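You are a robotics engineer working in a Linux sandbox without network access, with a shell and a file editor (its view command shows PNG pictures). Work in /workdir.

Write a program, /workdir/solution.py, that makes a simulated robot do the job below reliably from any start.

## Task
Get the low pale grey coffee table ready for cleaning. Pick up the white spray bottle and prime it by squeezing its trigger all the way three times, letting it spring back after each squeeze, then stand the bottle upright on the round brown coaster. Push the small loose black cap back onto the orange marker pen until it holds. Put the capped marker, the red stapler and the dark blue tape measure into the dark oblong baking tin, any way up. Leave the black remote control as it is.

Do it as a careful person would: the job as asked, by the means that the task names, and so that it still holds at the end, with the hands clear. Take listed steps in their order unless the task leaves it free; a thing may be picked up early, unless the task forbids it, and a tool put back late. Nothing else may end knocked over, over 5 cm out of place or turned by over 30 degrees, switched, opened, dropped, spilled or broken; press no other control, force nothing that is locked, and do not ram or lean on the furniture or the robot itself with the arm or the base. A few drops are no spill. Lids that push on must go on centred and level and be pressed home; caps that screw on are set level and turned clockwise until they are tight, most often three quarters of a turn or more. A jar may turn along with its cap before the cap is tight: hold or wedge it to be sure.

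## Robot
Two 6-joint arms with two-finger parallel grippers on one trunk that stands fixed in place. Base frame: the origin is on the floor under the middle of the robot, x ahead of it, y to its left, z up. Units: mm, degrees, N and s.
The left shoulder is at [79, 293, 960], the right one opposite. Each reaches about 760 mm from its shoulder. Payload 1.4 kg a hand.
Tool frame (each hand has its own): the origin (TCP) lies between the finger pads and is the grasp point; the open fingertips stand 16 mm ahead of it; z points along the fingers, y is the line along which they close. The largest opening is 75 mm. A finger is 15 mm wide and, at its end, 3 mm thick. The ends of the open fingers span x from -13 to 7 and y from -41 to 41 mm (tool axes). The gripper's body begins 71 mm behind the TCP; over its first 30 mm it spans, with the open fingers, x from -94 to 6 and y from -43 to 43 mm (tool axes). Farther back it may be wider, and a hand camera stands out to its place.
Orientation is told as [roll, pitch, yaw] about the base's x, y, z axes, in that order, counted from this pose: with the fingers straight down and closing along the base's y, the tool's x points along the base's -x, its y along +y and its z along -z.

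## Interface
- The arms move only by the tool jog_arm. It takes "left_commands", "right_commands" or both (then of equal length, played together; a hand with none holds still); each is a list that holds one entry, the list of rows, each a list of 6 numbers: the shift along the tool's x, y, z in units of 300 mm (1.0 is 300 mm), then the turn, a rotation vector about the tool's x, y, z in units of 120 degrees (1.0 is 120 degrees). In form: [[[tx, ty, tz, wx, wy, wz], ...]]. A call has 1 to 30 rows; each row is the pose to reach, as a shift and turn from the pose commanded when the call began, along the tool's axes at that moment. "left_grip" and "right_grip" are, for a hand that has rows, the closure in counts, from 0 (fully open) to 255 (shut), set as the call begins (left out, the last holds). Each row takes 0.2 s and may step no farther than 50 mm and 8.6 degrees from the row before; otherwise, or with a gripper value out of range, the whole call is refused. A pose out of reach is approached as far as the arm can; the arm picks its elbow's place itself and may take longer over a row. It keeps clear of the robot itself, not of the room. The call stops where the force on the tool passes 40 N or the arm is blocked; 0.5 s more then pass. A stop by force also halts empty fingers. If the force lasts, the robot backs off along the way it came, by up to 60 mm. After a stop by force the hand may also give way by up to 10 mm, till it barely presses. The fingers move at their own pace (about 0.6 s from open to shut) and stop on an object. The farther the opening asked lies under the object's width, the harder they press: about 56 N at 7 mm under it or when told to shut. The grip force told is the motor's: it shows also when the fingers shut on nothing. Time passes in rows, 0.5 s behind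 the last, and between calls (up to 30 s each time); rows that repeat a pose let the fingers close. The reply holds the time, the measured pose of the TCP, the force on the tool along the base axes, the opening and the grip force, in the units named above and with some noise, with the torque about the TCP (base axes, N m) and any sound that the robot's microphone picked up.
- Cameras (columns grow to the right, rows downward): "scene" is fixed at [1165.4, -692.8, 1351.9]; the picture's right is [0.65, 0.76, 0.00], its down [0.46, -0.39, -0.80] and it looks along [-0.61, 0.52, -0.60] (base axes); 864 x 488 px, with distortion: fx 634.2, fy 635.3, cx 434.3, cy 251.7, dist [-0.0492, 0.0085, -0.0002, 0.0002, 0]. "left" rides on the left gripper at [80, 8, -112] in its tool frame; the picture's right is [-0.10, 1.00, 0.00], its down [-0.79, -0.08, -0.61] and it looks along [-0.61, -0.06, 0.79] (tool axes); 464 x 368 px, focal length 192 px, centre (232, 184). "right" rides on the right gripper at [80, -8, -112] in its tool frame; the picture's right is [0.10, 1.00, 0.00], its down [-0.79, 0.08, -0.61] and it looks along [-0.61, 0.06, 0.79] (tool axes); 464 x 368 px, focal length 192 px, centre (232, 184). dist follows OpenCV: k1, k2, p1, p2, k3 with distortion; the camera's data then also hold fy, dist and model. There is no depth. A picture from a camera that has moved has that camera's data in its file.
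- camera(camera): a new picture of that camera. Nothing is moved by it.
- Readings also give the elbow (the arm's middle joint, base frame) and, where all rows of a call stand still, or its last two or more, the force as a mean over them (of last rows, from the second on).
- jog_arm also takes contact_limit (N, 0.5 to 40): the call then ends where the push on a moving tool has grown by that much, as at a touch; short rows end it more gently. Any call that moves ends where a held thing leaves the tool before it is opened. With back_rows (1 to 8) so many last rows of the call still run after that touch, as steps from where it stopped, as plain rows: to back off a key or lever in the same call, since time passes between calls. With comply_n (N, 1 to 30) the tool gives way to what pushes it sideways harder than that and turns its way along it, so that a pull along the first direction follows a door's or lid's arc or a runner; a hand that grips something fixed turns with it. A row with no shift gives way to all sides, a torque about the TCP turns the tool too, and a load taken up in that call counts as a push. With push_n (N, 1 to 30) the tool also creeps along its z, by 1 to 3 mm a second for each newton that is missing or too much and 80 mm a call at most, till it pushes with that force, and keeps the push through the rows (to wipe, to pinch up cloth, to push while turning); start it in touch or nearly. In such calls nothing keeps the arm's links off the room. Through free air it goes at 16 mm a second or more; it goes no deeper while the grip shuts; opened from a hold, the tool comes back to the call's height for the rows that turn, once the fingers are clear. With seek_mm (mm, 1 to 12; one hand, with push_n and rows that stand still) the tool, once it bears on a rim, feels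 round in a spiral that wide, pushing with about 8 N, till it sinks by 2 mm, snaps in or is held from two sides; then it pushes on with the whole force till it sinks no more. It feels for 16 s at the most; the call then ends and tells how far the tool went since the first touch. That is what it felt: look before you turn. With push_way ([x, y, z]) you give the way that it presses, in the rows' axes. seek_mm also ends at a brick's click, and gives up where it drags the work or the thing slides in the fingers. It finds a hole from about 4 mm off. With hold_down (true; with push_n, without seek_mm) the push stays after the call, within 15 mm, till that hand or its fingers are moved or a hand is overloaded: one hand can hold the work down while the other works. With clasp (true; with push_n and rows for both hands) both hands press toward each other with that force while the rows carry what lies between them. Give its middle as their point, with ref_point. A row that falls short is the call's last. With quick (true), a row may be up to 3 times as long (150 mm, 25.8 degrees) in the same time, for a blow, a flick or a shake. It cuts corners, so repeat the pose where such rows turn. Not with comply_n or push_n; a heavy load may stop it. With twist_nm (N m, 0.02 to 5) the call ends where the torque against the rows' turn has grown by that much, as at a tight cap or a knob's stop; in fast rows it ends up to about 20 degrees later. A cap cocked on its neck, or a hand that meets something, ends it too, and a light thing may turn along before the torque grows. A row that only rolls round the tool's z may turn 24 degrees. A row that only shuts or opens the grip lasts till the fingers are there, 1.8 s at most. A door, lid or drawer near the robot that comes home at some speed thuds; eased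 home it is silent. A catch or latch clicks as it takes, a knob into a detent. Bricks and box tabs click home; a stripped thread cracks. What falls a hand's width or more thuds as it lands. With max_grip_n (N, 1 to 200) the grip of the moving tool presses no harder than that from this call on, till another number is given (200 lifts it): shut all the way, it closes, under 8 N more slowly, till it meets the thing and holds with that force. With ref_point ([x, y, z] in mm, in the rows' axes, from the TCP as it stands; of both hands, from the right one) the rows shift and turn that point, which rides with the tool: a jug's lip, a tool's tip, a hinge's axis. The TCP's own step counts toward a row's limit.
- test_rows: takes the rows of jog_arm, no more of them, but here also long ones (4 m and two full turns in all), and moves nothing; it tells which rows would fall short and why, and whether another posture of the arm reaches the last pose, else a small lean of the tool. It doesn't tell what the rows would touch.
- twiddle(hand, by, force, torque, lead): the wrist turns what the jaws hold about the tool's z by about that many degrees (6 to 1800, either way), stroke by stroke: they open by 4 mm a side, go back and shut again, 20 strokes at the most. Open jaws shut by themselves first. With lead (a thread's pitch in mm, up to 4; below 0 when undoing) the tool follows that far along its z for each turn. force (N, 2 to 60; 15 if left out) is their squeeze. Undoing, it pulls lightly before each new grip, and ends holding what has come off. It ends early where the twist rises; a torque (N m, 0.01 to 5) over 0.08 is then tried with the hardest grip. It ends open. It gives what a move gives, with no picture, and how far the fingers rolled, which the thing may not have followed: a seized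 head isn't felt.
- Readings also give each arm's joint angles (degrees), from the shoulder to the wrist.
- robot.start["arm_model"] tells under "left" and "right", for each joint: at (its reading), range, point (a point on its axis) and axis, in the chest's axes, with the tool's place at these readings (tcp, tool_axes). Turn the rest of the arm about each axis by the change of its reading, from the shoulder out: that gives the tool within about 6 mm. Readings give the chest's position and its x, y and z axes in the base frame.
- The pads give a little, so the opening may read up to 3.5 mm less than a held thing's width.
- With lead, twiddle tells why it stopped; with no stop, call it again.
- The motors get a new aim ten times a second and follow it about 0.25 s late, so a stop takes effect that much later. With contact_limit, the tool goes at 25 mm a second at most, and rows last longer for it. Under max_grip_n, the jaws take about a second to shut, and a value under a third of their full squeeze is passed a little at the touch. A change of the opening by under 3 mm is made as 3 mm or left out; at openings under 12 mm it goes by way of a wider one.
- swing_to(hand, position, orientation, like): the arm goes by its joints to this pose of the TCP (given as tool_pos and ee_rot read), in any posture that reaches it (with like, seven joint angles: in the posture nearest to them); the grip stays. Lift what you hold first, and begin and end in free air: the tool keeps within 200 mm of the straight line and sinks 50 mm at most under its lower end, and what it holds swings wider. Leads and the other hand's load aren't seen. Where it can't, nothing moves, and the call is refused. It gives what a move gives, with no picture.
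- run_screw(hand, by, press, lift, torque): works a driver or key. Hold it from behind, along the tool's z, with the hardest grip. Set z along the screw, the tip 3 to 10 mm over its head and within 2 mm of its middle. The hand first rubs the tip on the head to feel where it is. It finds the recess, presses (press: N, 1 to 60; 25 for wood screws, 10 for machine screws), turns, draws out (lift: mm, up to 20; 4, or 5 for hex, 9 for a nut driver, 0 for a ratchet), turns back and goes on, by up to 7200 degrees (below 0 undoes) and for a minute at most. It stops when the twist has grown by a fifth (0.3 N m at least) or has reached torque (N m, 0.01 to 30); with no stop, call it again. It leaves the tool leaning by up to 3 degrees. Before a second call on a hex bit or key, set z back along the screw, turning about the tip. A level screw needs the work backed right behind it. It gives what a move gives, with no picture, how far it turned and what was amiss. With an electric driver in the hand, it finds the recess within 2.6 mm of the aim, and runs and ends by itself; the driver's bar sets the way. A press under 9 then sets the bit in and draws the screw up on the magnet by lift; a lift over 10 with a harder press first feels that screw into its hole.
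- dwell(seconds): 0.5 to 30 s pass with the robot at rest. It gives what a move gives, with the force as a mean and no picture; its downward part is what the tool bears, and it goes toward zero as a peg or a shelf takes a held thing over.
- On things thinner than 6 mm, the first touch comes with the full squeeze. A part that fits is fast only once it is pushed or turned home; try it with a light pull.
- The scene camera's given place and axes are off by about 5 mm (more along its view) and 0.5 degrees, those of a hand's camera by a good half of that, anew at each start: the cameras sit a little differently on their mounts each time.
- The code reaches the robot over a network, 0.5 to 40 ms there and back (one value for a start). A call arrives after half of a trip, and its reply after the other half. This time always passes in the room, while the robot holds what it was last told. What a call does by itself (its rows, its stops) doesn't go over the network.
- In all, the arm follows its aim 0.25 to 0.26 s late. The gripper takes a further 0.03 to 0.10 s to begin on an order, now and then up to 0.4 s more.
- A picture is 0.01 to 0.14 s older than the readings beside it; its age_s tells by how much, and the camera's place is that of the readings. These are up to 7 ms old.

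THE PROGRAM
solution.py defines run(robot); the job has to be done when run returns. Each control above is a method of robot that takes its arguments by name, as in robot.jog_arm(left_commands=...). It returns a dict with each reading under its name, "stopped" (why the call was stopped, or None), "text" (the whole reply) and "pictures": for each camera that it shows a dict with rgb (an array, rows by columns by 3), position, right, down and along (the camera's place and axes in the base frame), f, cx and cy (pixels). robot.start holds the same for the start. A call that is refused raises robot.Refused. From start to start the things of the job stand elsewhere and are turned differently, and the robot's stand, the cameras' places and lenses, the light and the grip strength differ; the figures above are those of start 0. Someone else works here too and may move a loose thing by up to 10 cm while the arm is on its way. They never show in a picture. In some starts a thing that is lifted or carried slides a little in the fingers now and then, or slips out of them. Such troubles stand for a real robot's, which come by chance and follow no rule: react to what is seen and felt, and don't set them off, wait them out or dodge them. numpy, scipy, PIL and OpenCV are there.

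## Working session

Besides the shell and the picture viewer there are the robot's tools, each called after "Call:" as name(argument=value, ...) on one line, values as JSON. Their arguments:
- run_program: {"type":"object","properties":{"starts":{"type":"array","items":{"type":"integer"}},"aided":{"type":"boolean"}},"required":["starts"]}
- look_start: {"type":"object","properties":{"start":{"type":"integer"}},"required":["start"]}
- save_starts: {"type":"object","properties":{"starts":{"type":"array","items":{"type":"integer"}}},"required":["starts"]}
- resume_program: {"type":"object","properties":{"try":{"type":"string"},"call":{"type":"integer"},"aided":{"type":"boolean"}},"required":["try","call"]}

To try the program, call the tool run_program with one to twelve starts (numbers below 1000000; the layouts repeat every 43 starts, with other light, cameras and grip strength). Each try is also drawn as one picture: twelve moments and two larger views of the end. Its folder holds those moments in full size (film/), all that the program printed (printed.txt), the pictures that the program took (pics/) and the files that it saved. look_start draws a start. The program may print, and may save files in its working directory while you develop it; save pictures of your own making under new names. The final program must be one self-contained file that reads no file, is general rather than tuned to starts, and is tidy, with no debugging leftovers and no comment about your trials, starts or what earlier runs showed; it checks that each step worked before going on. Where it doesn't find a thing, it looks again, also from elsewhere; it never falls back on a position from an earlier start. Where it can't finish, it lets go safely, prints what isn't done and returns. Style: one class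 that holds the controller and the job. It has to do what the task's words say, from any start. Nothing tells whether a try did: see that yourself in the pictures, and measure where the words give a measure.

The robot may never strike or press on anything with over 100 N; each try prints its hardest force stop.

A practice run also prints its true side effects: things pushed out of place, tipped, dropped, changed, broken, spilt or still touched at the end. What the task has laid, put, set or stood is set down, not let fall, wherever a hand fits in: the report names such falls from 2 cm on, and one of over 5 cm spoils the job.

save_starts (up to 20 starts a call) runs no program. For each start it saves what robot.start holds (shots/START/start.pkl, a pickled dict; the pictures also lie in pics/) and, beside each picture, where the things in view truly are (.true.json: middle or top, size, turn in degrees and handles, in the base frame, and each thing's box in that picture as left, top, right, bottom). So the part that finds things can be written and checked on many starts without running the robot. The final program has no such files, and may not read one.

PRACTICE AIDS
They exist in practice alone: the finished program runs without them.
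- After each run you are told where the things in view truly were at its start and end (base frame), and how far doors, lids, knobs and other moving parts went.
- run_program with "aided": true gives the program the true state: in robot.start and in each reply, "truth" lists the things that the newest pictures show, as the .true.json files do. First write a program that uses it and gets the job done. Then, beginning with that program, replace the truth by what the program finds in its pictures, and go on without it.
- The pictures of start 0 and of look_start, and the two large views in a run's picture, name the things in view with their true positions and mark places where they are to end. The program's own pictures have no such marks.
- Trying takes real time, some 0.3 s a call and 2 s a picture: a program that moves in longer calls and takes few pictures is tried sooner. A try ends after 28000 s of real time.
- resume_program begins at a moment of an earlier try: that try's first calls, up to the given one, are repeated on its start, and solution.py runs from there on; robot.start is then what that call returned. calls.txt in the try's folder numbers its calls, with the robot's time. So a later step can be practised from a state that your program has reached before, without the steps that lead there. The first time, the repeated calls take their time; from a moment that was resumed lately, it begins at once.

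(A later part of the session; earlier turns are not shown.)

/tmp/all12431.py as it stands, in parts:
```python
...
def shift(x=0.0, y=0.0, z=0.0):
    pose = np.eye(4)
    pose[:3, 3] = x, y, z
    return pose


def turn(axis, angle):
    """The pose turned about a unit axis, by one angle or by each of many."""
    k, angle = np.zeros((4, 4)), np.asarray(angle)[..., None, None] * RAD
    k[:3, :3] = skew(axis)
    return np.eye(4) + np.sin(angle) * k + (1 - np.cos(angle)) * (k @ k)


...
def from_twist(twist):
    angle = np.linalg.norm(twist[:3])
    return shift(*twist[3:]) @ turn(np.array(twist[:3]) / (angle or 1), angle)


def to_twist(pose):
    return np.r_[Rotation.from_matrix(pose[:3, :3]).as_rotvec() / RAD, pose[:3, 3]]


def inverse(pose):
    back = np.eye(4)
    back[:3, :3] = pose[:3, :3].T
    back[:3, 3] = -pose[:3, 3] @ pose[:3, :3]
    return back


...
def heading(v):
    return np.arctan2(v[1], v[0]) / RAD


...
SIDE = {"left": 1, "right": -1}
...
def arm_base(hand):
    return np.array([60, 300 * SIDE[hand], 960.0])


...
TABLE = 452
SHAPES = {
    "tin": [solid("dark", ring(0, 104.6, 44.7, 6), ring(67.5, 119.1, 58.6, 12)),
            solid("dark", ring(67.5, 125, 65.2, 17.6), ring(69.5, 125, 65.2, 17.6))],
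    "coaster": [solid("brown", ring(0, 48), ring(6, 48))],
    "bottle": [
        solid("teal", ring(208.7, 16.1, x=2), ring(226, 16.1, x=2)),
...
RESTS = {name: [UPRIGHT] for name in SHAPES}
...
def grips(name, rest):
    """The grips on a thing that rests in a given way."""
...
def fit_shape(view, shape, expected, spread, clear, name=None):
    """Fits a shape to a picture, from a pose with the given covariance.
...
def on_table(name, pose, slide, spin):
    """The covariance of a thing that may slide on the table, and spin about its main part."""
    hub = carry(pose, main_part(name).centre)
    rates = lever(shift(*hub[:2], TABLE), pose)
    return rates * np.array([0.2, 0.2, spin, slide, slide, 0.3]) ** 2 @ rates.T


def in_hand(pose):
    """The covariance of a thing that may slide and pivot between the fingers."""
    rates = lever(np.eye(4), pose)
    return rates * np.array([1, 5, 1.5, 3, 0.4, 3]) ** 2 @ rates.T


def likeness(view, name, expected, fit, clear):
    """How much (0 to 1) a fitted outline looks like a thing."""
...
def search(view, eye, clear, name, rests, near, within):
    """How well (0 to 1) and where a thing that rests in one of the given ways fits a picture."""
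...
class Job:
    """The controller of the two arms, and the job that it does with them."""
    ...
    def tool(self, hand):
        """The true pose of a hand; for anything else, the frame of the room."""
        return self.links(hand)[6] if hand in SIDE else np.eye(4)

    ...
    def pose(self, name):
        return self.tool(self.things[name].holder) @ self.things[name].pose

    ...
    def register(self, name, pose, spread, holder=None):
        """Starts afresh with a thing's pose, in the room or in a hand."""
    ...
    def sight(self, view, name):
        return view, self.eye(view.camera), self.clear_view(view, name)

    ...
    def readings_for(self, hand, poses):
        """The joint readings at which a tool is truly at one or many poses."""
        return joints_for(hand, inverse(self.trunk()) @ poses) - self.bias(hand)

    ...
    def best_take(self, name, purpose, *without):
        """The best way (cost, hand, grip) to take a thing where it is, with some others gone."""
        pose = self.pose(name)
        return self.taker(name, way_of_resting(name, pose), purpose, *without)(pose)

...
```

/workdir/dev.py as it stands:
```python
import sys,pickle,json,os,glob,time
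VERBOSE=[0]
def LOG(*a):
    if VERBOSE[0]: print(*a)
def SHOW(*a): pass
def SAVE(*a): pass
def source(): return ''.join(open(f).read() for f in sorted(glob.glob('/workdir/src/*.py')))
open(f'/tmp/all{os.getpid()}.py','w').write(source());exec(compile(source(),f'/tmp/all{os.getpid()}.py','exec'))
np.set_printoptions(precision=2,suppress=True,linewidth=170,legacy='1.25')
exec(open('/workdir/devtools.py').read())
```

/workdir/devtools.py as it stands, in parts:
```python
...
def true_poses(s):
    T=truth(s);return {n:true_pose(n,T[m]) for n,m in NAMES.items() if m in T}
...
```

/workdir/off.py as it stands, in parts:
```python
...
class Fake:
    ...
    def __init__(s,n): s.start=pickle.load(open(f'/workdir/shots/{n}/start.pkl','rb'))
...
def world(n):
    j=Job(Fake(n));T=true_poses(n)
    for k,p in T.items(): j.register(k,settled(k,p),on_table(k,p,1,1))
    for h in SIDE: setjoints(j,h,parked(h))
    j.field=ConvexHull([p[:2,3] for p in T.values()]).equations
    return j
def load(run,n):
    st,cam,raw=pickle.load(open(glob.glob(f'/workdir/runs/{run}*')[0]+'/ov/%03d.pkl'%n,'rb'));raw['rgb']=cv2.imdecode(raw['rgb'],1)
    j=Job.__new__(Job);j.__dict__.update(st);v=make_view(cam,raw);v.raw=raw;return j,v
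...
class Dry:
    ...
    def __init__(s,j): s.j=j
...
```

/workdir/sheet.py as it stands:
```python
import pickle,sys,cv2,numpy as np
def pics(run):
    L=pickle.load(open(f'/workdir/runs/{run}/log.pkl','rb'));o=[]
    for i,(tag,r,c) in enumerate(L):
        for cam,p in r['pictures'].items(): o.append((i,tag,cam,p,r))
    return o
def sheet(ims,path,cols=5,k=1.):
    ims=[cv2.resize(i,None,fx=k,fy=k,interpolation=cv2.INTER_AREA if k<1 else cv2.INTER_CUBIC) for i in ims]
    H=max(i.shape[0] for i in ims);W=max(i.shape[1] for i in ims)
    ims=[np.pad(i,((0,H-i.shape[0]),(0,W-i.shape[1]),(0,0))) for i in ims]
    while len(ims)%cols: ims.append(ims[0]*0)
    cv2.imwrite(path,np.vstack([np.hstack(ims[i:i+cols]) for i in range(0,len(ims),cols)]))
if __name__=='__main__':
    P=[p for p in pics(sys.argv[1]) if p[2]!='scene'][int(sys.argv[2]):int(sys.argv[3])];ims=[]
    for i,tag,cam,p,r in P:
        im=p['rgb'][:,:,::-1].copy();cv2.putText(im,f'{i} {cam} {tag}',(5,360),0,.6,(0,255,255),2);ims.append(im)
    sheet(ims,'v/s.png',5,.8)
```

```bash
cd /workdir && cat src/i_cap.py src/j_tin.py src/k_job.py
```

```text
    # The pen: one hand holds its butt, the other the cap, and they meet in the air.

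    def fetch_pen_and_cap(self):
        """Gets the two into different hands; returns the pen's hand and the cap's."""
        def by(name, wanted):
            def purpose(hand, grip, _):
                """The cap must not hide the nib from its hand's camera. The pen's
                nib had best point to the camera's side, and stand well out."""
                sideways, _, forward, place = grip.pose[2]
                if hand != wanted:
                    return np.inf
                if name == "cap":
                    hiding = abs(0.58 * sideways - 0.81 * forward)
                    deep = np.linalg.norm(grip.pose[:2, 3]) < 5.5
                    return 0.6 * ramp(hiding, 0.5, 0.85) if deep and hiding < 0.88 else np.inf
                if sideways > 0:
                    out = 45 * forward - place
                    return 1.5 * ramp(out, 35, 8) if out > 8 and place < -5 and forward > -0.55 else np.inf
                return 1.5 if place < -32 and forward > -0.1 else np.inf

            return purpose

        def cost(name, hand):
            holder = self.things[name].holder
            if holder:
                return min(by(name, hand)(holder, self.hold(holder), 0), 25)
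            return min(self.best_take(name, by(name, hand))[0], 15 if name == "cap" else 10)

        self.locate("pen", "cap")
        hand = min(SIDE, key=lambda hand: (
            cost("pen", hand) + cost("cap", OTHER[hand]) + 3 * self.arms[hand].pen_tries))
        self.arms[hand].pen_tries += 1
        purposes = {"pen": by("pen", hand), "cap": by("cap", OTHER[hand])}
        for name, purpose in purposes.items():
            if not self.serves(name, purpose):
                self.ready(name, purpose)
        for name, purpose in purposes.items():
            self.fetch(name, purpose)
        if not self.serves("pen", purposes["pen"]):
            raise RuntimeError("the pen sits badly in the fingers")
        return hand, OTHER[hand]

    def blindness(self, postures, obstacles):
        """How badly (0 to 1) the scene camera would show the cap's mouth at given joint
        readings: it should look across the view of the cap's hand, with nothing in line."""
        hand, eye = self.things["cap"].holder, self.eye("scene")[:3, 3]
        tool = self.links(hand, postures[hand])[6]
        mouth = tool @ self.things["cap"].pose @ shift(z=-15.5)
        ray = solid(None, *(eye + way * (mouth[:3, 3] - eye) + np.r_[np.eye(3), [-np.ones(3)]] / 9
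                            for way in (0.5, 1.4)))
        arms = [part for hand, joints in postures.items()
                for part in arm_shape(self.links(hand, joints), 14)]
        across = np.linalg.norm(np.cross(unit(np.cross(mouth[:3, 2], mouth[:3, 3] - eye)), tool[:3, 1]))
        return max(ramp(gap([ray], arms + obstacles, 6), 6, 0), ramp(across, 0.7, 0.2))

    def plan_mating(self, hand, other):
        """The joint readings of both arms with the cap home, where they can press it hard."""
        frames = np.tile(np.eye(4), (9000, 1, 1))
        frames[:, :3, :3] = Rotation.random(len(frames), self.random).as_matrix()
        frames[:, :3, 3] = self.random.uniform([270, -200, 580], [540, 200, 820], (len(frames), 3))
        spins, obstacles = turn(Z, range(0, 360, 15)), self.obstacles(*SIDE)

        def postures(hand, middle, sign):
            """For each frame at the cap's mouth: a cost; joints there, drawn back, and their give."""
            where, tools = np.repeat(frames, len(spins), axis=0), spins @ self.hold(hand).pose
            joints, drawn = (self.readings_for(hand, (frames[:, None] @ shift(z=z) @ tools).reshape(-1, 4, 4))
                             for z in (middle, middle + 60 * (sign < 0)))
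            give = yielding(link_poses(hand, joints), where[:, :3, 3], sign * where[:, :3, 2])
            costs = (sum(strain(hand, near) for near in (joints, drawn, joints + MOST_PUSH * give))
                     + self.distrust(hand, joints)
                     + 0.3 * RAD * (give**2 * STIFFNESS).sum(axis=1) + (joints[:, 4] / 70) ** 4)
            costs = np.where(np.isfinite(costs), costs, np.inf).reshape(len(frames), -1)
            picks = costs.argmin(axis=1) + len(spins) * np.arange(len(frames))
            return costs.min(axis=1), np.stack([joints, drawn, give], axis=1)[picks]

        def judge(*sides):
            sides = dict(zip((hand, other), sides))
            if any(self.room(hand, joints, 14, obstacles, self.load(hand)) < 30
                   for hand, side in sides.items() for joints in side[:2]):
                return np.inf
            cost = 1.5 * self.blindness({hand: (side[0] + side[1]) / 2 for hand, side in sides.items()},
                                        obstacles)
            for force in range(0, MOST_PUSH + 1, 2):
                if self.leeway({hand: side[0] + force * side[2] for hand, side in sides.items()}) < 8:
                    return np.inf if force < 18 else cost + (MOST_PUSH + 2 - force) / 3
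            return cost

        pen_costs, pen_sides = postures(hand, -MOUTH, 1)
        cap_costs, cap_sides = postures(other, 15.5, -1)
        costs = pen_costs + cap_costs + self.outlying(frames[:, :2, 3]) / 40 + frames[:, 2, 3] / 300
        cost, pen_side, cap_side = cheapest(zip(costs, pen_sides, cap_sides), judge, 1500, 80)
        LOG('mating plan', round(cost,2), pen_side is not None and (self.blindness({hand: pen_side[0], other: (cap_side[0]+cap_side[1])/2}, obstacles), pen_side[0], cap_side[0]))  #DEV
        if cost == np.inf:
            LOG('NOPATH', self.hold(hand).pose[2].round(2), self.hold(other).pose[2].round(2), np.isfinite(costs).sum())  #DEV
            self.empty_hands()
            raise RuntimeError("no place to cap the pen")
        return pen_side[0], cap_side[0]

    def home(self):
        """Where the cap's mouth is to go, as the cap's hand last saw the pen."""
        return self.pose("pen") @ self.tip @ shift(z=MOUTH)

    def seating(self):
        """How far the cap's mouth is to the side of its home on the pen, and short of it."""
        x, y, z = carry(inverse(self.home()) @ self.pose("cap"), -15.5 * Z)
        return np.hypot(x, y), z

    def in_line(self, short, tool):
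        """The pose nearest to a given one at which the cap's tool holds it in line with the pen."""
        home, held = self.home(), self.things["cap"].pose
        spin = heading((inverse(home) @ tool @ held)[:2, 0])
        return home @ shift(z=15.5 + short) @ turn(Z, spin) @ inverse(held)

    def draw_cap_back(self, short):
        """Takes the cap along the pen's axis till its mouth is so far short of home."""
        hand, way = self.things["cap"].holder, (short - self.seating()[1]) * self.pose("pen")[:3, 2]
        self.line(hand, shift(*way) @ self.tool(hand), 5)

    def sight_tip(self, camera):
        """Looks along the cap at the pen's tip, trusting little else on where that is sideways."""
        view = self.picture(camera)
        seen = "pen" in self.study(view)
        _, eye, clear = self.sight(view, "pen")
        fit = fit_shape(view, PEN_TIP, inverse(eye) @ self.pose("pen"),
                        np.diag([3, 3, 0, 4, 4, 1.5]) ** 2, clear, "pen")
        LOG('tip', fit and (round(fit.quality,2), round(fit.shown,2), round(fit.surprise,1), fit.twist.round(1)))  #DEV
        self.tip = from_twist(fit.twist) if is_sound(fit) else np.eye(4)
        SHOW(self, view)  #DEV
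        return seen or is_sound(fit)

    def face_off(self, hand, other):
        """Brings pen and cap to where they are to meet, still well apart."""
        pen_joints, cap_joints = self.plan_mating(hand, other)
        self.tip = np.eye(4)
        self.make_way(other, pen_joints, 130)
        self.move(hand, pen_joints)
        self.check_load(hand)
        self.move(other, self.in_line(60, self.links(other, cap_joints)[6]))
        self.check_load(other)

    def line_up(self, hand, other):
        """Brings the cap's mouth just in front of the nib."""
        misses = 0
        for short in (36, 26, 25, 24, 24, 24, 24):
            self.loosen("pen")
            self.loosen("cap")
            for camera in ("scene", hand):
                self.look(camera)
            seen = self.sight_tip(other)
            aside, away = self.seating()
            LOG('line up', seen, round(aside,1), round(away,1))  #DEV
            misses += not seen
            if misses > 2:
                raise self.mishap(other, "the pen doesn't show in front of the cap")
            if seen and aside < 1.6 and away < 28:
                break
            self.line(other, self.in_line(short if seen else 40, self.tool(other)), 5)

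    def presser(self, hand, other):
        """A function that presses cap and pen together with some forces in turn, and
        leans the cap by some angles meanwhile (both in the pen's axes).

        It commands the joints as far beyond home as they give under each force.
        """
        home, tool, rest, sag = self.home(), self.in_line(0, self.tool(other)), self.aim(hand), self.arms[other].sag
        gives = {arm: np.array([yielding(self.links(arm), home[:3, 3], sign * way) for way in home[:3, :3].T])
                 for arm, sign in ((hand, 1), (other, -1))}
        rim = home @ shift(z=9)

        def bear(forces, leans=(0 * Z,)):
            tools = np.array([rim @ from_twist(np.r_[lean, 0 * Z]) @ inverse(rim) @ tool for lean in leans])
            rests = {hand: rest, other: self.readings_for(other, tools) + sag}
            return self.send({arm: tool_at(arm, rests[arm] + forces @ gives[arm]) for arm in rests})

        return bear

    def feel_in(self, bear):
        """Leans the cap and draws its rim across the pen's nose, one way after
        another, till it slips over; returns whether it did."""
        stopped, rows = bear(np.outer(np.linspace(0, 1.5, 4), Z)), range(1, 21)
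        side = np.interp(rows, [0, 4, 6, 12, 16, 19], [0, -2, -2, 2, 2, 0])
        lean = np.interp(rows, [0, 5, 12, 17], [0, 6, 6, 0])
        push = np.interp(rows, [0, 2, 12, 17], [1, 0, 0.3, 2.5])
        for stroke in range(7):
            if stroke:
                way = turn(Z, 137 * stroke)[:3, 0]
                stopped = bear(np.outer(side, way) + np.outer(push, Z), np.outer(lean, np.cross(Z, way)))
            aside, away = self.seating()
            LOG('seat', stroke, np.round(self.seating(),1))  #DEV
            if stopped or aside > 9 or away > 21:
                break
            if away <= ENTERED + stroke / 2:
                return aside < 7
        return False

    def press_home(self, hand, other):
        """Slides the cap over the nib and presses ever harder, till it snaps on.

        Returns whether it did so and then stands a light pull.
        """
        sag = self.arms[other].sag
        for short in (19, 13, 6):
            self.line(other, self.in_line(short, self.tool(other)), 3)
            self.arms[other].sag = sag
            LOG('slide', np.round(self.seating(),1))  #DEV
        bear, push, self.heard = self.presser(hand, other), FIRST_PUSH, ""
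        entered = self.feel_in(bear)
        while entered and push < MOST_PUSH and "snap" not in self.heard and self.seating()[0] < 9:
            try:
                if bear(np.outer([push + 1, push + 2, push + 3], Z)):
                    return "snap" in self.heard
            except RuntimeError as trouble:
                self.troubles.append(str(trouble))
                break
            push += 3
            LOG('push', push, np.round(self.seating(),1))  #DEV
        bear(np.outer(np.linspace(push, 0, push // 2 + 2), Z))
        if "snap" not in self.heard:
            return False
        slack = self.seating()[1]
        bear(np.outer([-1, -2, -3, -3], Z))
        LOG('pull', round(slack,1), np.round(self.seating(),1))  #DEV
        holds = self.seating()[1] < slack + 8
        bear(np.outer([-2, -1, 0], Z))
        return holds

    def cap_pen(self):
        if "marker" in self.things:
            return
        hand, other = self.fetch_pen_and_cap()
        self.face_off(hand, other)
        CHECK(self, 'faced')  #DEV
        for miss in (0, 4, -4, 0):
            self.line_up(hand, other)
            # Pictures tell least along the view of the cap's hand, so new tries aim off that way.
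            self.tip = self.tip @ shift(*miss * np.cross(Z, (inverse(self.home()) @ self.tool(other))[:3, 1]))
            if self.press_home(hand, other):
                break
            self.draw_cap_back(36)
        else:
            mishap = self.mishap(other, "the cap doesn't hold")
            if self.arms[other].rest:
                # Pictures don't show which end of a fallen cap is open.
                self.things["cap"].pose = self.things["cap"].pose @ turn(X, 180)
            elif self.troubles.count(str(mishap)) % 2:
                self.empty_hands()
            raise mishap
        self.register("marker", self.things["pen"].pose, np.zeros((6, 6)), hand)
        del self.things["pen"], self.things["cap"]
        self.arms[hand].held, self.arms[other].held = "marker", None
        self.set_grip(other, 36)
        self.glide(other, self.tool(other) @ shift(z=-50), 10)
        self.loosen("marker")
        self.look(other)
    # The tin.

    def packer(self, name, corner):
        """A function that finds the cost and the pose of laying a thing in the tin."""
        (costs, poses), obstacles = berths(name, corner), self.obstacles(name, *SIDE)
        poses = self.pose("tin") @ poses
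        free = np.array([gap(self.solids(name, pose), obstacles, 1) > 0 for pose in poses])
        return lambda hand, grip, most: self.lays(hand, grip, name, costs[free], poses[free], most)

    def packing_cost(self, name, corner):
        """What it costs to get a thing into its slot, if need be with a change of grip."""
        def purpose(*way):
            return packer(*way)[0]

        packer = self.packer(name, corner)
        ways = [(grip.cost + purpose(hand, grip, 0), hand, grip)
                for hand in SIDE for grip in grips(name, 0) if grip.opening == grip.width + 28]
        easiest = cheapest(ways, lambda *way: purpose(*way, 20) - purpose(*way, 0), 24, 3)[0]
        if name not in self.things or easiest == np.inf:
            return easiest
        holder = self.things[name].holder
        direct = (purpose(holder, self.hold(holder), 20) if holder
                  else self.taker(name, 0, purpose)(self.pose(name), 0)[0])
        return np.clip(direct, easiest, easiest + 3)

    def choose_corner(self, name):
        """The mirror image of the slots that the hands serve best; None if a thing can't go there."""
        names = [other for other in SLOTS if other not in self.packed]
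        corners = list(itertools.product((1, -1), repeat=2))
        costs = np.array([[self.packing_cost(other, corner) for other in names] for corner in corners])
        LOG('corners', np.round(costs,1).tolist())  #DEV
        best = np.minimum(costs, 30).sum(axis=1).argmin()
        return corners[best] if costs[best, names.index(name)] < np.inf else None

    def is_over_tin(self, name):
        x, y = (inverse(self.pose("tin")) @ self.pose(name))[:2, 3]
        return abs(x) < 112 and abs(y) < 54

    def stow(self, name):
        if name in self.packed:
            return
        if name == "marker" and "pen" in self.things:
            raise RuntimeError("the pen has no cap on")
        self.locate("tin")
        try:
            self.locate(name)
        except RuntimeError:
            # What fell over the tin and shows nowhere else lies in it.
            if name not in self.things or not self.is_over_tin(name):
                raise
        if self.things[name].holder or not self.is_over_tin(name):
            corner = self.choose_corner(name)
            packer = self.packer(name, corner)
            hand = self.fetch(name, lambda *way: packer(*way)[0])
            cost, pose = self.packer(name, corner)(hand, self.hold(hand), 60)
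            if cost == np.inf:
                raise RuntimeError("the tin is out of reach")
            self.lay(hand, inverse(self.pose("tin")) @ pose, "tin")
            self.look(hand)
        if not self.is_over_tin(name):
            raise RuntimeError(f"the {name} isn't in the tin")
        self.packed[name] = inverse(self.pose("tin")) @ self.pose(name)
        del self.things[name]


    # The job.

    def withdraw(self):
        """Draws the hands back from whatever they were at."""
        if {arm.held for arm in self.arms.values()} == {"pen", "cap"}:
            aside, away = self.seating()
            if aside < 30 and away < 50:
                self.draw_cap_back(60)
        for hand, arm in sorted(self.arms.items(), key=lambda entry: entry[1].held is not None):
            tool, obstacles, load = self.tool(hand), self.obstacles(hand), self.load(hand)

            def room(pose):
                joints = self.solve(hand, pose, 3)
                return -np.inf if joints is None else min(
                    20, self.room(hand, joints, self.opening(hand), obstacles, load))

            goal = max([shift(z=way) @ tool if arm.held else tool @ shift(z=-way)
                        for way in (0, 25, 50, 75, 100)], key=room)
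            if apart(tool, goal)[0] > 1:
                arm.sag = np.zeros(6)
                self.line(hand, goal, 10)

    def look_about(self):
        """Finds out anew where things are. One that is sought in vain is not sought again unless needed."""
        self.look("scene")
        for name, thing in list(self.things.items()):
            if thing.lost and not thing.sought:
                self.find(name)

    def attempt(self, step, tries=ATTEMPTS):
        """Does a step, looking about and starting it anew after any mishap."""
        for mishaps in range(tries):
            for action in [self.withdraw, self.look_about] * (mishaps > 0) + [step]:
                try:
                    action()
                    if action is step:
                        return True
                except Exception as trouble:
                    self.troubles.append(str(trouble))
                    LOG('TROUBLE', trouble if isinstance(trouble, RuntimeError) else 'BUG ' + repr(trouble), [(f.name,f.lineno) for f in traceback.extract_tb(trouble.__traceback__)[1:]])  #DEV
        return False

    def clear_hands(self):
        self.withdraw()
        for hand in SIDE:
            self.park(hand)

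    def check_bottle(self):
        """Makes sure that the bottle still stands on the coaster."""
        self.clear_hands()
        self.look("scene")
        self.stand_bottle()

    def perform(self, step):
        """Does a step; if that fails for good, it leaves the hands empty and returns False."""
        done = self.attempt(step)
        if not done and not self.attempt(self.empty_hands, 4):
            self.attempt(self.sink_loads, 2)
        return done

    def run(self):
        steps = {"prime the bottle": self.prime_bottle,
                 "stand the bottle on the coaster": self.stand_bottle,
                 "cap the pen": self.cap_pen,
                 "put the marker in the tin": lambda: self.stow("marker"),
                 "put the stapler in the tin": lambda: self.stow("stapler"),
                 "put the tape measure in the tin": lambda: self.stow("tape"),
                 "leave the bottle on the coaster": self.check_bottle}
        undone = list(steps)
        if self.attempt(self.survey):
            for title, step in steps.items():
                CHECK(self, title.split()[0] + title.split()[2])  #DEV
                if self.perform(step):
                    undone.remove(title)
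        self.attempt(self.clear_hands)
        if self.troubles:
            print("Mishaps:", "; ".join(dict.fromkeys(self.troubles)))
        print("Not done: " + "; ".join(undone) if undone else "The job is done.")


def run(robot):
    Job(robot).run()
```

```bash
cd /workdir && ls runs | tail -12; cat lg.sh; cat ovs.py | head -40; cat hooks.py; cat off.py
```

```text
029_start18
029_start9
030_start0
030_start1
030_start10
030_start13
030_start17
030_start2
030_start3
030_start4
030_start5
030_start6
#!/bin/bash
# lg.sh run [grep pattern]
grep -vE " (match|seek) " /workdir/runs/$1*/log.txt | grep -E "${2:-.}" | cut -c1-${3:-200}
import sys,glob,cv2,numpy as np
# usage: ovs.py run ids... [-k scale] [-c cols]
a=sys.argv[1:];k=0.6;c=3
if '-k' in a: i=a.index('-k');k=float(a[i+1]);del a[i:i+2]
if '-c' in a: i=a.index('-c');c=int(a[i+1]);del a[i:i+2]
d=glob.glob(f'runs/{a[0]}*')[0] if not a[0].startswith('/') else a[0]
ids=[]
for s in a[1:]:
    if '-' in s: x,y=s.split('-');ids+=range(int(x),int(y)+1)
    else: ids.append(int(s))
ims=[cv2.imread(f'{d}/ov/{i:03d}.jpg') for i in ids];ims=[i for i in ims if i is not None]
W,H=int(928*k),int(600*k);c=min(c,len(ims));S=np.zeros((H*((len(ims)+c-1)//c),W*c,3),np.uint8)
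for n,im in enumerate(ims):
    im=cv2.resize(im,None,fx=k,fy=k,interpolation=cv2.INTER_AREA)[:H,:W];S[n//c*H:n//c*H+im.shape[0],n%c*W:n%c*W+im.shape[1]]=im
cv2.imwrite('v/o.jpg',S,[1,88])
import pickle,json,os,sys,time,traceback,copy
_log=[];_n=[0];JOB=[None];_state=[None]
def LOG(*a):
    j=JOB[0]
    with open('log.txt','a') as f: print('%6.1f'%(j.reply['t'] if j else 0),*a,file=f)
def SAVE(n,o):
    pickle.dump([(r,{k:(v.astype(np.uint8) if k=='rgb' else v) for k,v in vars(w).items() if k in('camera',)},w.raw) for r,w in o] if n=='shots' else o,open(n+'.pkl','wb'))
def STATE(j): return copy.deepcopy({k:v for k,v in vars(j).items() if k not in('robot',)}|{'reply':{k:v for k,v in j.reply.items() if k!='pictures'}})
def SHOW(j,view,tag=''):
    _n[0]+=1;os.makedirs('ov',exist_ok=True);cv2.imwrite('ov/%03d.jpg'%_n[0],overlay(j,view,'%d t=%.0f %s %s'%(_n[0],j.reply['t'],view.camera,tag)));LOG('PIC',_n[0],view.camera)
    pickle.dump((_state[0],view.camera,{**view.raw,'rgb':cv2.imencode('.png',view.raw['rgb'])[1]}),open('ov/%03d.pkl'%_n[0],'wb'))
    tr={t['name']:t for t in view.truth or []}
    if tr and any(t.holder for t in j.things.values()): LOG('truth',{m:(tr[m]['centre'],tr[m].get('yaw'),tr[m].get('tilt')) for n,m in NAMES.items() if m in tr and n in j.things and j.things[n].holder})
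class Counted:
    def __init__(s,r): s.r=r;s.n=0;s.start=r.start;s.Refused=r.Refused
    def __getattr__(s,k):
        def f(**a):
            s.n+=1;r=getattr(s.r,k)(**a)
            for l in r['text'].split('\n'):
                if any(w in l for w in('sound','click','thud','microphone','heard')): LOG('SOUND',l)
            return r
        return f
def CHECK(j,name):
    pickle.dump(STATE(j),open(name+'.state','wb'));LOG('CHECKPOINT',name,'call',j.robot.n)
def RESUME(robot,run,name):
    j=Job.__new__(Job);j.__dict__.update(pickle.load(open(f'/workdir/runs/{run}/{name}.state','rb')));j.robot=Counted(robot);JOB[0]=j;return j
def install():
    np.set_printoptions(precision=2,suppress=True,linewidth=200,legacy='1.25')
    init=Job.__init__;study=Job.study
    def init2(s,robot): init(s,Counted(robot));JOB[0]=s
    Job.__init__=init2
    def study2(s,view,*a,**k): _state[0]=STATE(s);return study(s,view,*a,**k)
    Job.study=study2
    def picture(s,camera):
        r=s.robot.camera(camera=camera);v=make_view(camera,r['pictures'][camera]);v.raw=r['pictures'][camera];v.truth=r.get('truth');return v
    Job.picture=picture
from dev import *
class Fake:
    Refused=KeyError
    def __init__(s,n): s.start=pickle.load(open(f'/workdir/shots/{n}/start.pkl','rb'))
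def setjoints(j,hand,q):
    s=-SIDE[hand];j.reply=dict(j.reply);j.reply[hand+'_joint angles']=[s*q[0],q[1],0,q[2],q[3],s*q[4]+90,s*q[5]]
def world(n):
    j=Job(Fake(n));T=true_poses(n)
    for k,p in T.items(): j.register(k,settled(k,p),on_table(k,p,1,1))
    for h in SIDE: setjoints(j,h,parked(h))
    j.field=ConvexHull([p[:2,3] for p in T.values()]).equations
    return j
def load(run,n):
    st,cam,raw=pickle.load(open(glob.glob(f'/workdir/runs/{run}*')[0]+'/ov/%03d.pkl'%n,'rb'));raw['rgb']=cv2.imdecode(raw['rgb'],1)
    j=Job.__new__(Job);j.__dict__.update(st);v=make_view(cam,raw);v.raw=raw;return j,v
def shots(run):
    d=glob.glob(f'/workdir/runs/{run}*')[0];S=[]
    for r,c,raw in pickle.load(open(d+'/shots.pkl','rb')):
        v=make_view(c['camera'],raw);v.raw=raw;S.append((r,v))
    n=int(d.split('start')[-1]);return n,Job(Fake(n)),S
from sheet import sheet
def rest_at(j,h,aim):
    a=j.arms[h];q=aim
    for _ in range(3):
        L=j.links(h,q);b=yielding(L,carry(L[6],carry(j.things[a.held].pose,80*Z*(a.held=='bottle'))),WEIGHTS.get(a.held,0)*Z) if a.held and a.way.any() else 0
        q=aim-friction(L)*a.way-b
    return q
class Halt(BaseException): pass
class Dry:
    """follows commands exactly; stops at a picture"""
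    Refused=KeyError;n=0
    def __init__(s,j): s.j=j
    def test_rows(s,**k): return {'text':''}
    def camera(s,**k): raise Halt
    def dwell(s,**k): return s.j.reply
    def swing_to(s,**k): return s.j.reply
    def jog_arm(s,**k):
        j=s.j;old=j.reply
        for h in SIDE:
            if h+'_commands' in k:
                r=np.array(k[h+'_commands'][0][-1]);P=j.arms[h].command@from_twist(np.r_[r[3:]*120,r[:3]*300]);setjoints(j,h,rest_at(j,h,joints_for(h,P)))
            if h+'_grip' in k: j.reply=dict(j.reply);j.reply[h+'_width']=max(75*(1-k[h+'_grip']/255),j.arms[h].width if j.arms[h].held else 0)
        new=dict(j.reply,stopped=None,text='');j.reply=old;return new
def dry(run,n):
    if isinstance(n,str): j=Job.__new__(Job);j.__dict__.update(pickle.load(open(glob.glob(f'/workdir/runs/{run}*')[0]+f'/{n}.state','rb')))
    else: j,v=load(run,n);j.study(v)
    j.robot=Dry(j);return j
def explain(j,hand,q):
    L=j.links(hand,q);arm=arm_shape(L,j.opening(hand))[1:]+placed(L[6],j.load(hand))
    o={'trunk':TRUNK,'arm':arm_shape(j.links(OTHER[hand]),j.opening(OTHER[hand]))}|{n:j.solids(n) for n,t in j.things.items() if t.holder!=hand}
    return {k:round(gap(arm,p)) for k,p in o.items() if gap(arm,p)<60},'low',round(lowest(arm)-TABLE),'leeway',round(j.leeway({hand:q}))
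def spy():
    old=Job.route
    def route(s,hand,goal,m,level):
        r=old(s,hand,goal,m,level)
        if not r and m<15 and level: LOG('NOLEVEL')
        if not r and m<15 and not level: LOG("NOPATH",hand,s.joints(hand).round(),explain(s,hand,s.joints(hand)),goal.round(),explain(s,hand,goal))
        return r
    Job.route=route
```

```bash
cd /workdir && ./lg.sh 030_start0 "take stapler|TROUBLE|PIC|pivot|lay |glide|width" 160 | awk '/take stapler/{f=1} f' | head -40
```

```text
 280.3 take stapler right off [-0.02 -0.4  -0.06  0.05  0.37  0.71] grip [  0. 160.   0.   0.   0.  44.]
 281.6 width 35.1 35.5 56.2
 283.7 TROUBLE the stapler slipped from the fingers [('<lambda>', 2247), ('stow', 2170), ('fetch', 1730), ('take', 1623), ('glide', 1161), ('line', 1155), ('dri
 285.3 PIC 51 scene
 287.5 PIC 52 scene
 294.0 PIC 53 right
 295.9 glide right 2.1 0.5
 295.9 PIC 54 right
 297.6 glide right 1.8 0.3
 298.8 glide right 1.0 0.0
 300.6 take stapler right off [-0.01  0.05  0.15  0.11  0.3   0.53] grip [  0. 160.   0.   0.   0.  44.]
 302.2 width 35.1 35.5 56.0
 304.2 glide right 0.5 0.3
 304.2 PIC 55 right
 310.3 pivot stapler 0 (62.97971695543622, 90.0)
 310.3 PIC 56 scene
 310.3 PIC 57 right
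 313.4 glide right 12.4 0.8
 314.8 glide right 11.1 0.7
 316.1 glide right 8.6 0.7
 317.5 TROUBLE the stapler slipped from the fingers [('<lambda>', 2247), ('stow', 2174), ('lay', 1643), ('glide', 1161), ('line', 1155), ('drive', 1142), ('send
 319.7 PIC 58 scene
 321.9 PIC 59 scene
 332.5 PIC 60 left
 335.0 PIC 61 scene
 338.6 PIC 62 left
 341.2 PIC 63 left
 344.6 PIC 64 left
 348.5 PIC 65 left
 350.8 PIC 66 left
 352.9 PIC 67 left
 355.3 PIC 68 scene
 358.9 PIC 69 left
 361.4 PIC 70 left
 364.9 PIC 71 left
 368.1 PIC 72 left
 370.1 PIC 73 left
 372.1 PIC 74 left
 374.6 PIC 75 left
 378.5 PIC 76 scene
```

```bash
cd /workdir && python ovs.py 030_start0 54-57 -k 0.8 -c 2
```

```text
(no output)
```

View /workdir/v/o.jpg

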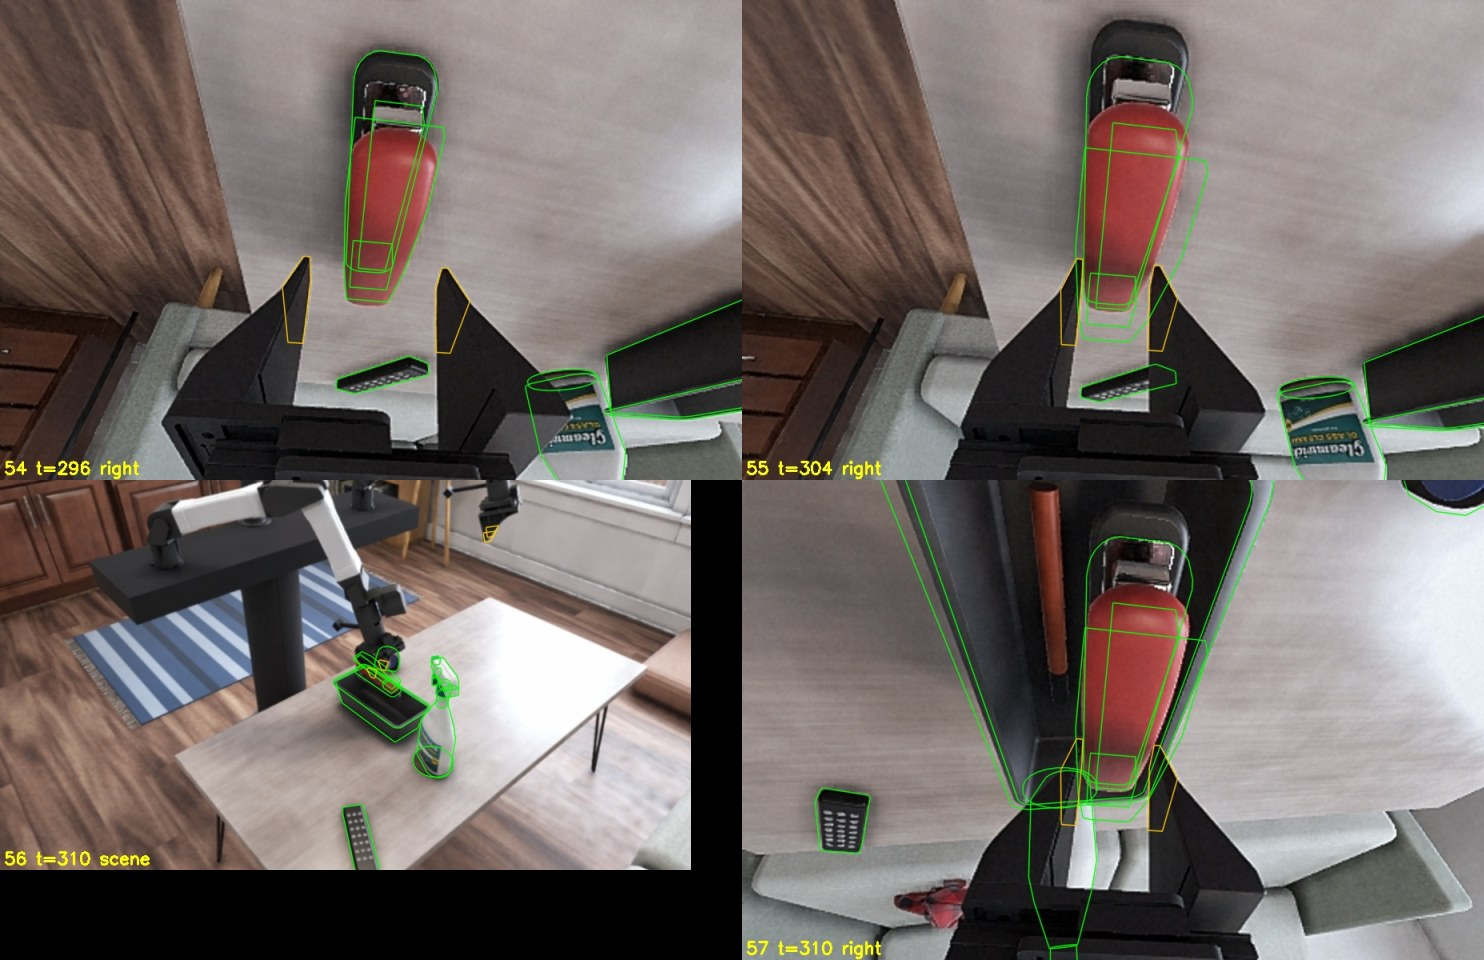

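```bash
cd /workdir && cat > t_piv.py <<'E'
from off import *
for n in (55,57):
    j,v=load('030_start0',n);name='stapler';h='right'
    _,eye,clear=j.sight(v,name);res=[]
    for a in range(-60,61,10):
      for x in (-20,-10,0,10,20):
        for z in (-10,0,10,20):
            held=shift(x=x,z=z)@turn(Y,a)@j.things[name].pose
            seen=inverse(eye)@j.tool(h)@held
            f=fit_shape(v,SHAPES[name],seen,in_hand(held),clear,name)
            if f:
                new=held@from_twist(f.twist)
                res.append((round(f.quality,2),round(f.shown,2),round(f.surprise,1),round(likeness(v,name,seen,f,clear),2),a,x,z,to_twist(new@inverse(j.things[name].pose)).round(1)))
    res.sort(key=lambda r:-r[0])
    for r in res[:8]: print(n,r)
E
OMP_NUM_THREADS=1 timeout 300 python t_piv.py 2>&1 | cut -c1-200
```

```text
55 (0.83, 0.89, 9.0, 0.74, -10, -10, 20, array([-0. ,  2.9, -0.2, -2.6, -0. , 27.1]))
55 (0.79, 0.9, 1.8, 0.81, 0, 10, 20, array([ 0.6, -3.1, -0.3, 11.9, -0.2, 21.6]))
55 (0.77, 0.92, 3.0, 0.82, 10, 10, 20, array([-0.2,  3.2, -0.4,  9.7,  0. , 23.8]))
55 (0.77, 0.96, 12.4, 0.81, 20, 20, 20, array([ 0. ,  5.6, -0.3,  9.9, -0.1, 27.9]))
55 (0.76, 0.94, 8.2, 0.84, 20, 10, 20, array([-0.1,  7.5, -0.3,  8.8,  0. , 26.3]))
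55 (0.74, 0.88, 2.1, 0.76, -10, 10, 20, array([ 0.7, -4.5, -0.1, 12.8, -0.2, 20.9]))
55 (0.74, 0.9, 3.9, 0.77, 0, 20, 20, array([ 0.5, -4.7, -0.1, 13.5, -0.2, 21.9]))
55 (0.73, 0.9, 2.9, 0.72, 0, 0, 20, array([ 0.3,  0.5, -0.3,  3.2, -0.1, 23.9]))
57 (0.66, 0.48, 0.3, 0.58, -50, 10, -10, array([ -0. , -51.4,  -0.4,   9.1,  -0. ,  -9.6]))
57 (0.64, 0.87, 3.0, 0.61, 10, 0, 20, array([ 0. ,  4.2, -0.5, -2.1, -0.1, 23.9]))
57 (0.63, 0.87, 2.9, 0.6, 0, 0, 20, array([ 0.1,  3. , -0.6, -0.8, -0. , 24.3]))
57 (0.63, 0.88, 3.3, 0.58, 10, 10, 20, array([-0.1,  1.3, -0.3,  5.7, -0. , 21.8]))
57 (0.62, 0.87, 8.6, 0.6, -10, -10, 20, array([ 0.1,  3.8, -0.5, -3.2,  0. , 25.8]))
57 (0.61, 0.46, 0.9, 0.57, -60, 10, -10, array([ -0.1, -56.8,  -0.1,  11.5,  -0. , -10.6]))
57 (0.6, 0.88, 1.0, 0.53, 0, 10, 20, array([ 0.7, -2.2, -0.3, 10.9, -0.3, 19.8]))
57 (0.59, 0.48, 0.4, 0.54, -60, 10, 0, array([ -0.1, -58.3,  -0.5,  10.9,  -0.1,  -0.4]))
```

```bash
cd /workdir && ./lg.sh 030_start3 "TROUBLE|CHECK|ready|relay|take |lay " 150 | tail -22; cat > t_s3.py <<'E'
from off import *
j=world(3)
p=j.pose('stapler');print(p[:3,3].round(),heading(p[:2,0]))
for x,y,yaw in ((647,227,None),(656,323,-104),(656,323,-90),(656,323,-120),(656,323,-140),(640,323,-104),(620,323,-104),(600,323,-104)):
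    P=p if yaw is None else shift(x,y,TABLE)@turn(Z,yaw)
    j.register('stapler',P,on_table('stapler',P,1,1))
    c,h,g=j.best_take('stapler',any_grip);print(x,y,yaw,round(c,2),h,g and (to_twist(g.pose).round(),g.firm,j.readings_for(h,P@g.entry).round()))
print(len(grips('stapler',0)))
E
OMP_NUM_THREADS=1 timeout 300 python t_s3.py 2>&1 | cut -c1-200
```

```text
 391.5 TROUBLE no way to get hold of the stapler [('<lambda>', 2247), ('stow', 2170), ('fetch', 1730), ('ready', 1706), ('relay', 1687), ('clear_besid
 391.5 ready stapler inf
 391.5 TROUBLE no way to get hold of the stapler [('<lambda>', 2247), ('stow', 2170), ('fetch', 1730), ('ready', 1706), ('relay', 1687), ('clear_besid
 391.5 ready stapler inf
 391.5 TROUBLE no way to get hold of the stapler [('<lambda>', 2247), ('stow', 2170), ('fetch', 1730), ('ready', 1706), ('relay', 1687), ('clear_besid
 391.5 ready stapler inf
 391.5 TROUBLE no way to get hold of the stapler [('<lambda>', 2247), ('stow', 2170), ('fetch', 1730), ('ready', 1706), ('relay', 1687), ('clear_besid
 391.5 ready stapler inf
 391.5 TROUBLE no way to get hold of the stapler [('<lambda>', 2247), ('stow', 2170), ('fetch', 1730), ('ready', 1706), ('relay', 1687), ('clear_besid
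 391.5 ready stapler inf
 391.5 TROUBLE no way to get hold of the stapler [('<lambda>', 2247), ('stow', 2170), ('fetch', 1730), ('ready', 1706), ('relay', 1687), ('clear_besid
 391.5 ready stapler inf
 391.5 TROUBLE no way to get hold of the stapler [('<lambda>', 2247), ('stow', 2170), ('fetch', 1730), ('ready', 1706), ('relay', 1687), ('clear_besid
 391.5 ready stapler inf
 391.5 TROUBLE no way to get hold of the stapler [('<lambda>', 2247), ('stow', 2170), ('fetch', 1730), ('ready', 1706), ('relay', 1687), ('clear_besid
 391.5 ready stapler inf
 391.5 TROUBLE no way to get hold of the stapler [('<lambda>', 2247), ('stow', 2170), ('fetch', 1730), ('ready', 1706), ('relay', 1687), ('clear_besid
 391.5 CHECKPOINT puttape call 383
 391.5 ready tape 2.54
 476.1 take tape right off [ 0.23 -0.1   0.1  -0.13 -0.02  1.17] grip [  0. 150.   0.   0.   0.  44.]
 492.8 lay tape right off [-0.1   0.01  0.03 -6.11  3.56 -0.7 ]
 497.2 CHECKPOINT leavebottle call 420
[647. 227. 452.] -102.0
647 227 None 6.46 left (array([-142.,    0.,    0.,   25.,   -4.,   48.]), False, array([ -4., 109.,  41.,  -8.,   5., -84.]))
656 323 -104 inf None None
656 323 -90 6.75 left (array([-142.,    0.,    0.,   25.,   -4.,   48.]), False, array([  5., 111.,  38.,  -6.,   3., -86.]))
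656 323 -120 5.39 left (array([-158.,    0.,   86.,   25.,    0.,   40.]), False, array([ -7., 113.,  39., -23., -30., -22.]))
656 323 -140 3.16 left (array([-162.,    0.,   79.,   25.,    0.,   40.]), True, array([ -4., 109.,  46., -23., -23., -19.]))
640 323 -104 6.39 left (array([-142.,    0.,    0.,   25.,   -4.,   48.]), False, array([  8., 109.,  42.,  -6.,  13., -72.]))
620 323 -104 4.33 left (array([-162.,    0.,   79.,    0.,    0.,   44.]), False, array([ -6., 109.,  40.,  -8., -38., -38.]))
600 323 -104 3.64 left (array([-166.,    0.,   70.,    0.,    0.,   44.]), False, array([ -5., 104.,  50.,  -7., -34., -41.]))
530
```

```bash
cd /workdir && cat > t_lost.py <<'E'
import glob,re,numpy as np,collections
C=collections.Counter();old=collections.Counter()
for d in sorted(glob.glob('runs/030*')+glob.glob('runs/028*')):
    t0=None
    for l in open(d+'/log.txt'):
        if 'CHECKPOINT prime' in l: t0=1
        m=re.search(r'match (\w+) (\w+) \(([\d.]+), ([\d.]+), ([-\d.]+)\)',l)
        if m and t0:
            c,n,q,s,u=m.groups();q,s,u=map(float,(q,s,u))
            o=s>0.6 and (q<0.45 or u>20);w=q<0.45*np.clip((s-0.15)/0.45,0,1)
            k='scene' if c=='scene' else 'hand'
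            if o: old[k,n]+=1
            elif w: C[k,n,d[5:]]+=1
print(old);print(C)
E
python t_lost.py
```

```text
Counter({('scene', 'tape'): 29, ('hand', 'tin'): 25, ('hand', 'stapler'): 14, ('hand', 'bottle'): 12, ('scene', 'stapler'): 10, ('hand', 'pen'): 10, ('scene', 'tin'): 6, ('hand', 'remote'): 6, ('hand', 'cap'): 5, ('hand', 'tape'): 3, ('scene', 'remote'): 3})
Counter({('hand', 'tin', '030_start0'): 9, ('scene', 'tin', '030_start0'): 8, ('scene', 'cap', '030_start1'): 6, ('hand', 'pen', '030_start10'): 6, ('scene', 'tin', '028_start12'): 4, ('scene', 'bottle', '030_start0'): 4, ('hand', 'cap', '030_start5'): 4, ('hand', 'remote', '028_start12'): 2, ('hand', 'tin', '028_start15'): 2, ('hand', 'bottle', '028_start17'): 2, ('hand', 'tape', '028_start18'): 2, ('hand', 'remote', '030_start1'): 2, ('hand', 'tin', '030_start1'): 2, ('hand', 'tin', '030_start3'): 2, ('hand', 'tin', '028_start16'): 1, ('scene', 'stapler', '028_start17'): 1, ('hand', 'stapler', '030_start0'): 1, ('hand', 'bottle', '030_start0'): 1, ('hand', 'bottle', '030_start3'): 1, ('hand', 'pen', '030_start5'): 1})
```

```bash
cd /workdir && cat > t_cov.py <<'E'
from off import *
import dev,sys
G=Job.__init__.__globals__
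if len(sys.argv)>1: exec(open(sys.argv[1]).read(),G)
# distances in known layouts
D={}
for n in range(30):
    try: T=true_poses(n)
    except Exception: continue
    for k,p in T.items(): D.setdefault(k,[]).append(min(np.linalg.norm(p[:2,3]-arm_base(h)[:2]) for h in SIDE))
print({k:np.sort(v)[[0,len(v)//2,-3,-2,-1]].round() for k,v in D.items()})
j=world(3);j.things={}
for name in ('stapler','tape','pen','cap','bottle'):
    t=time.time();n=len(grips(name,0));out=[]
    for r in range(540,701,15):
        ok=[]
        for yaw in range(0,360,12):
            P=shift(60+r,300,0)@turn(Z,yaw)@RESTS[name][0];j.things={};j.register(name,P,on_table(name,P,1,1))
            ok.append(j.best_take(name,any_grip)[0]<np.inf)
        out.append((r,round(np.mean(ok),2)))
    print(name,n,round(time.time()-t),out)
E
OMP_NUM_THREADS=1 timeout 550 python t_cov.py 2>&1 | cut -c1-600
```

```text
{'bottle': array([297., 584., 638., 639., 660.]), 'coaster': array([288., 614., 665., 666., 684.]), 'pen': array([324., 425., 497., 501., 531.]), 'cap': array([210., 352., 428., 591., 597.]), 'tin': array([259., 375., 471., 501., 518.]), 'stapler': array([208., 309., 502., 514., 592.]), 'tape': array([215., 334., 438., 450., 453.]), 'remote': array([169., 617., 638., 641., 695.])}
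stapler 530 2 [(540, 1.0), (555, 1.0), (570, 1.0), (585, 1.0), (600, 0.93), (615, 0.6), (630, 0.4), (645, 0.13), (660, 0.0), (675, 0.0), (690, 0.0)]
tape 770 2 [(540, 1.0), (555, 1.0), (570, 0.87), (585, 0.87), (600, 0.73), (615, 0.6), (630, 0.47), (645, 0.0), (660, 0.0), (675, 0.0), (690, 0.0)]
pen 700 2 [(540, 1.0), (555, 0.87), (570, 0.87), (585, 0.73), (600, 0.53), (615, 0.23), (630, 0.03), (645, 0.0), (660, 0.0), (675, 0.0), (690, 0.0)]
cap 2568 7 [(540, 1.0), (555, 1.0), (570, 1.0), (585, 1.0), (600, 1.0), (615, 0.6), (630, 0.0), (645, 0.0), (660, 0.0), (675, 0.0), (690, 0.0)]
bottle 604 7 [(540, 1.0), (555, 1.0), (570, 1.0), (585, 1.0), (600, 1.0), (615, 1.0), (630, 1.0), (645, 1.0), (660, 1.0), (675, 1.0), (690, 1.0)]
```

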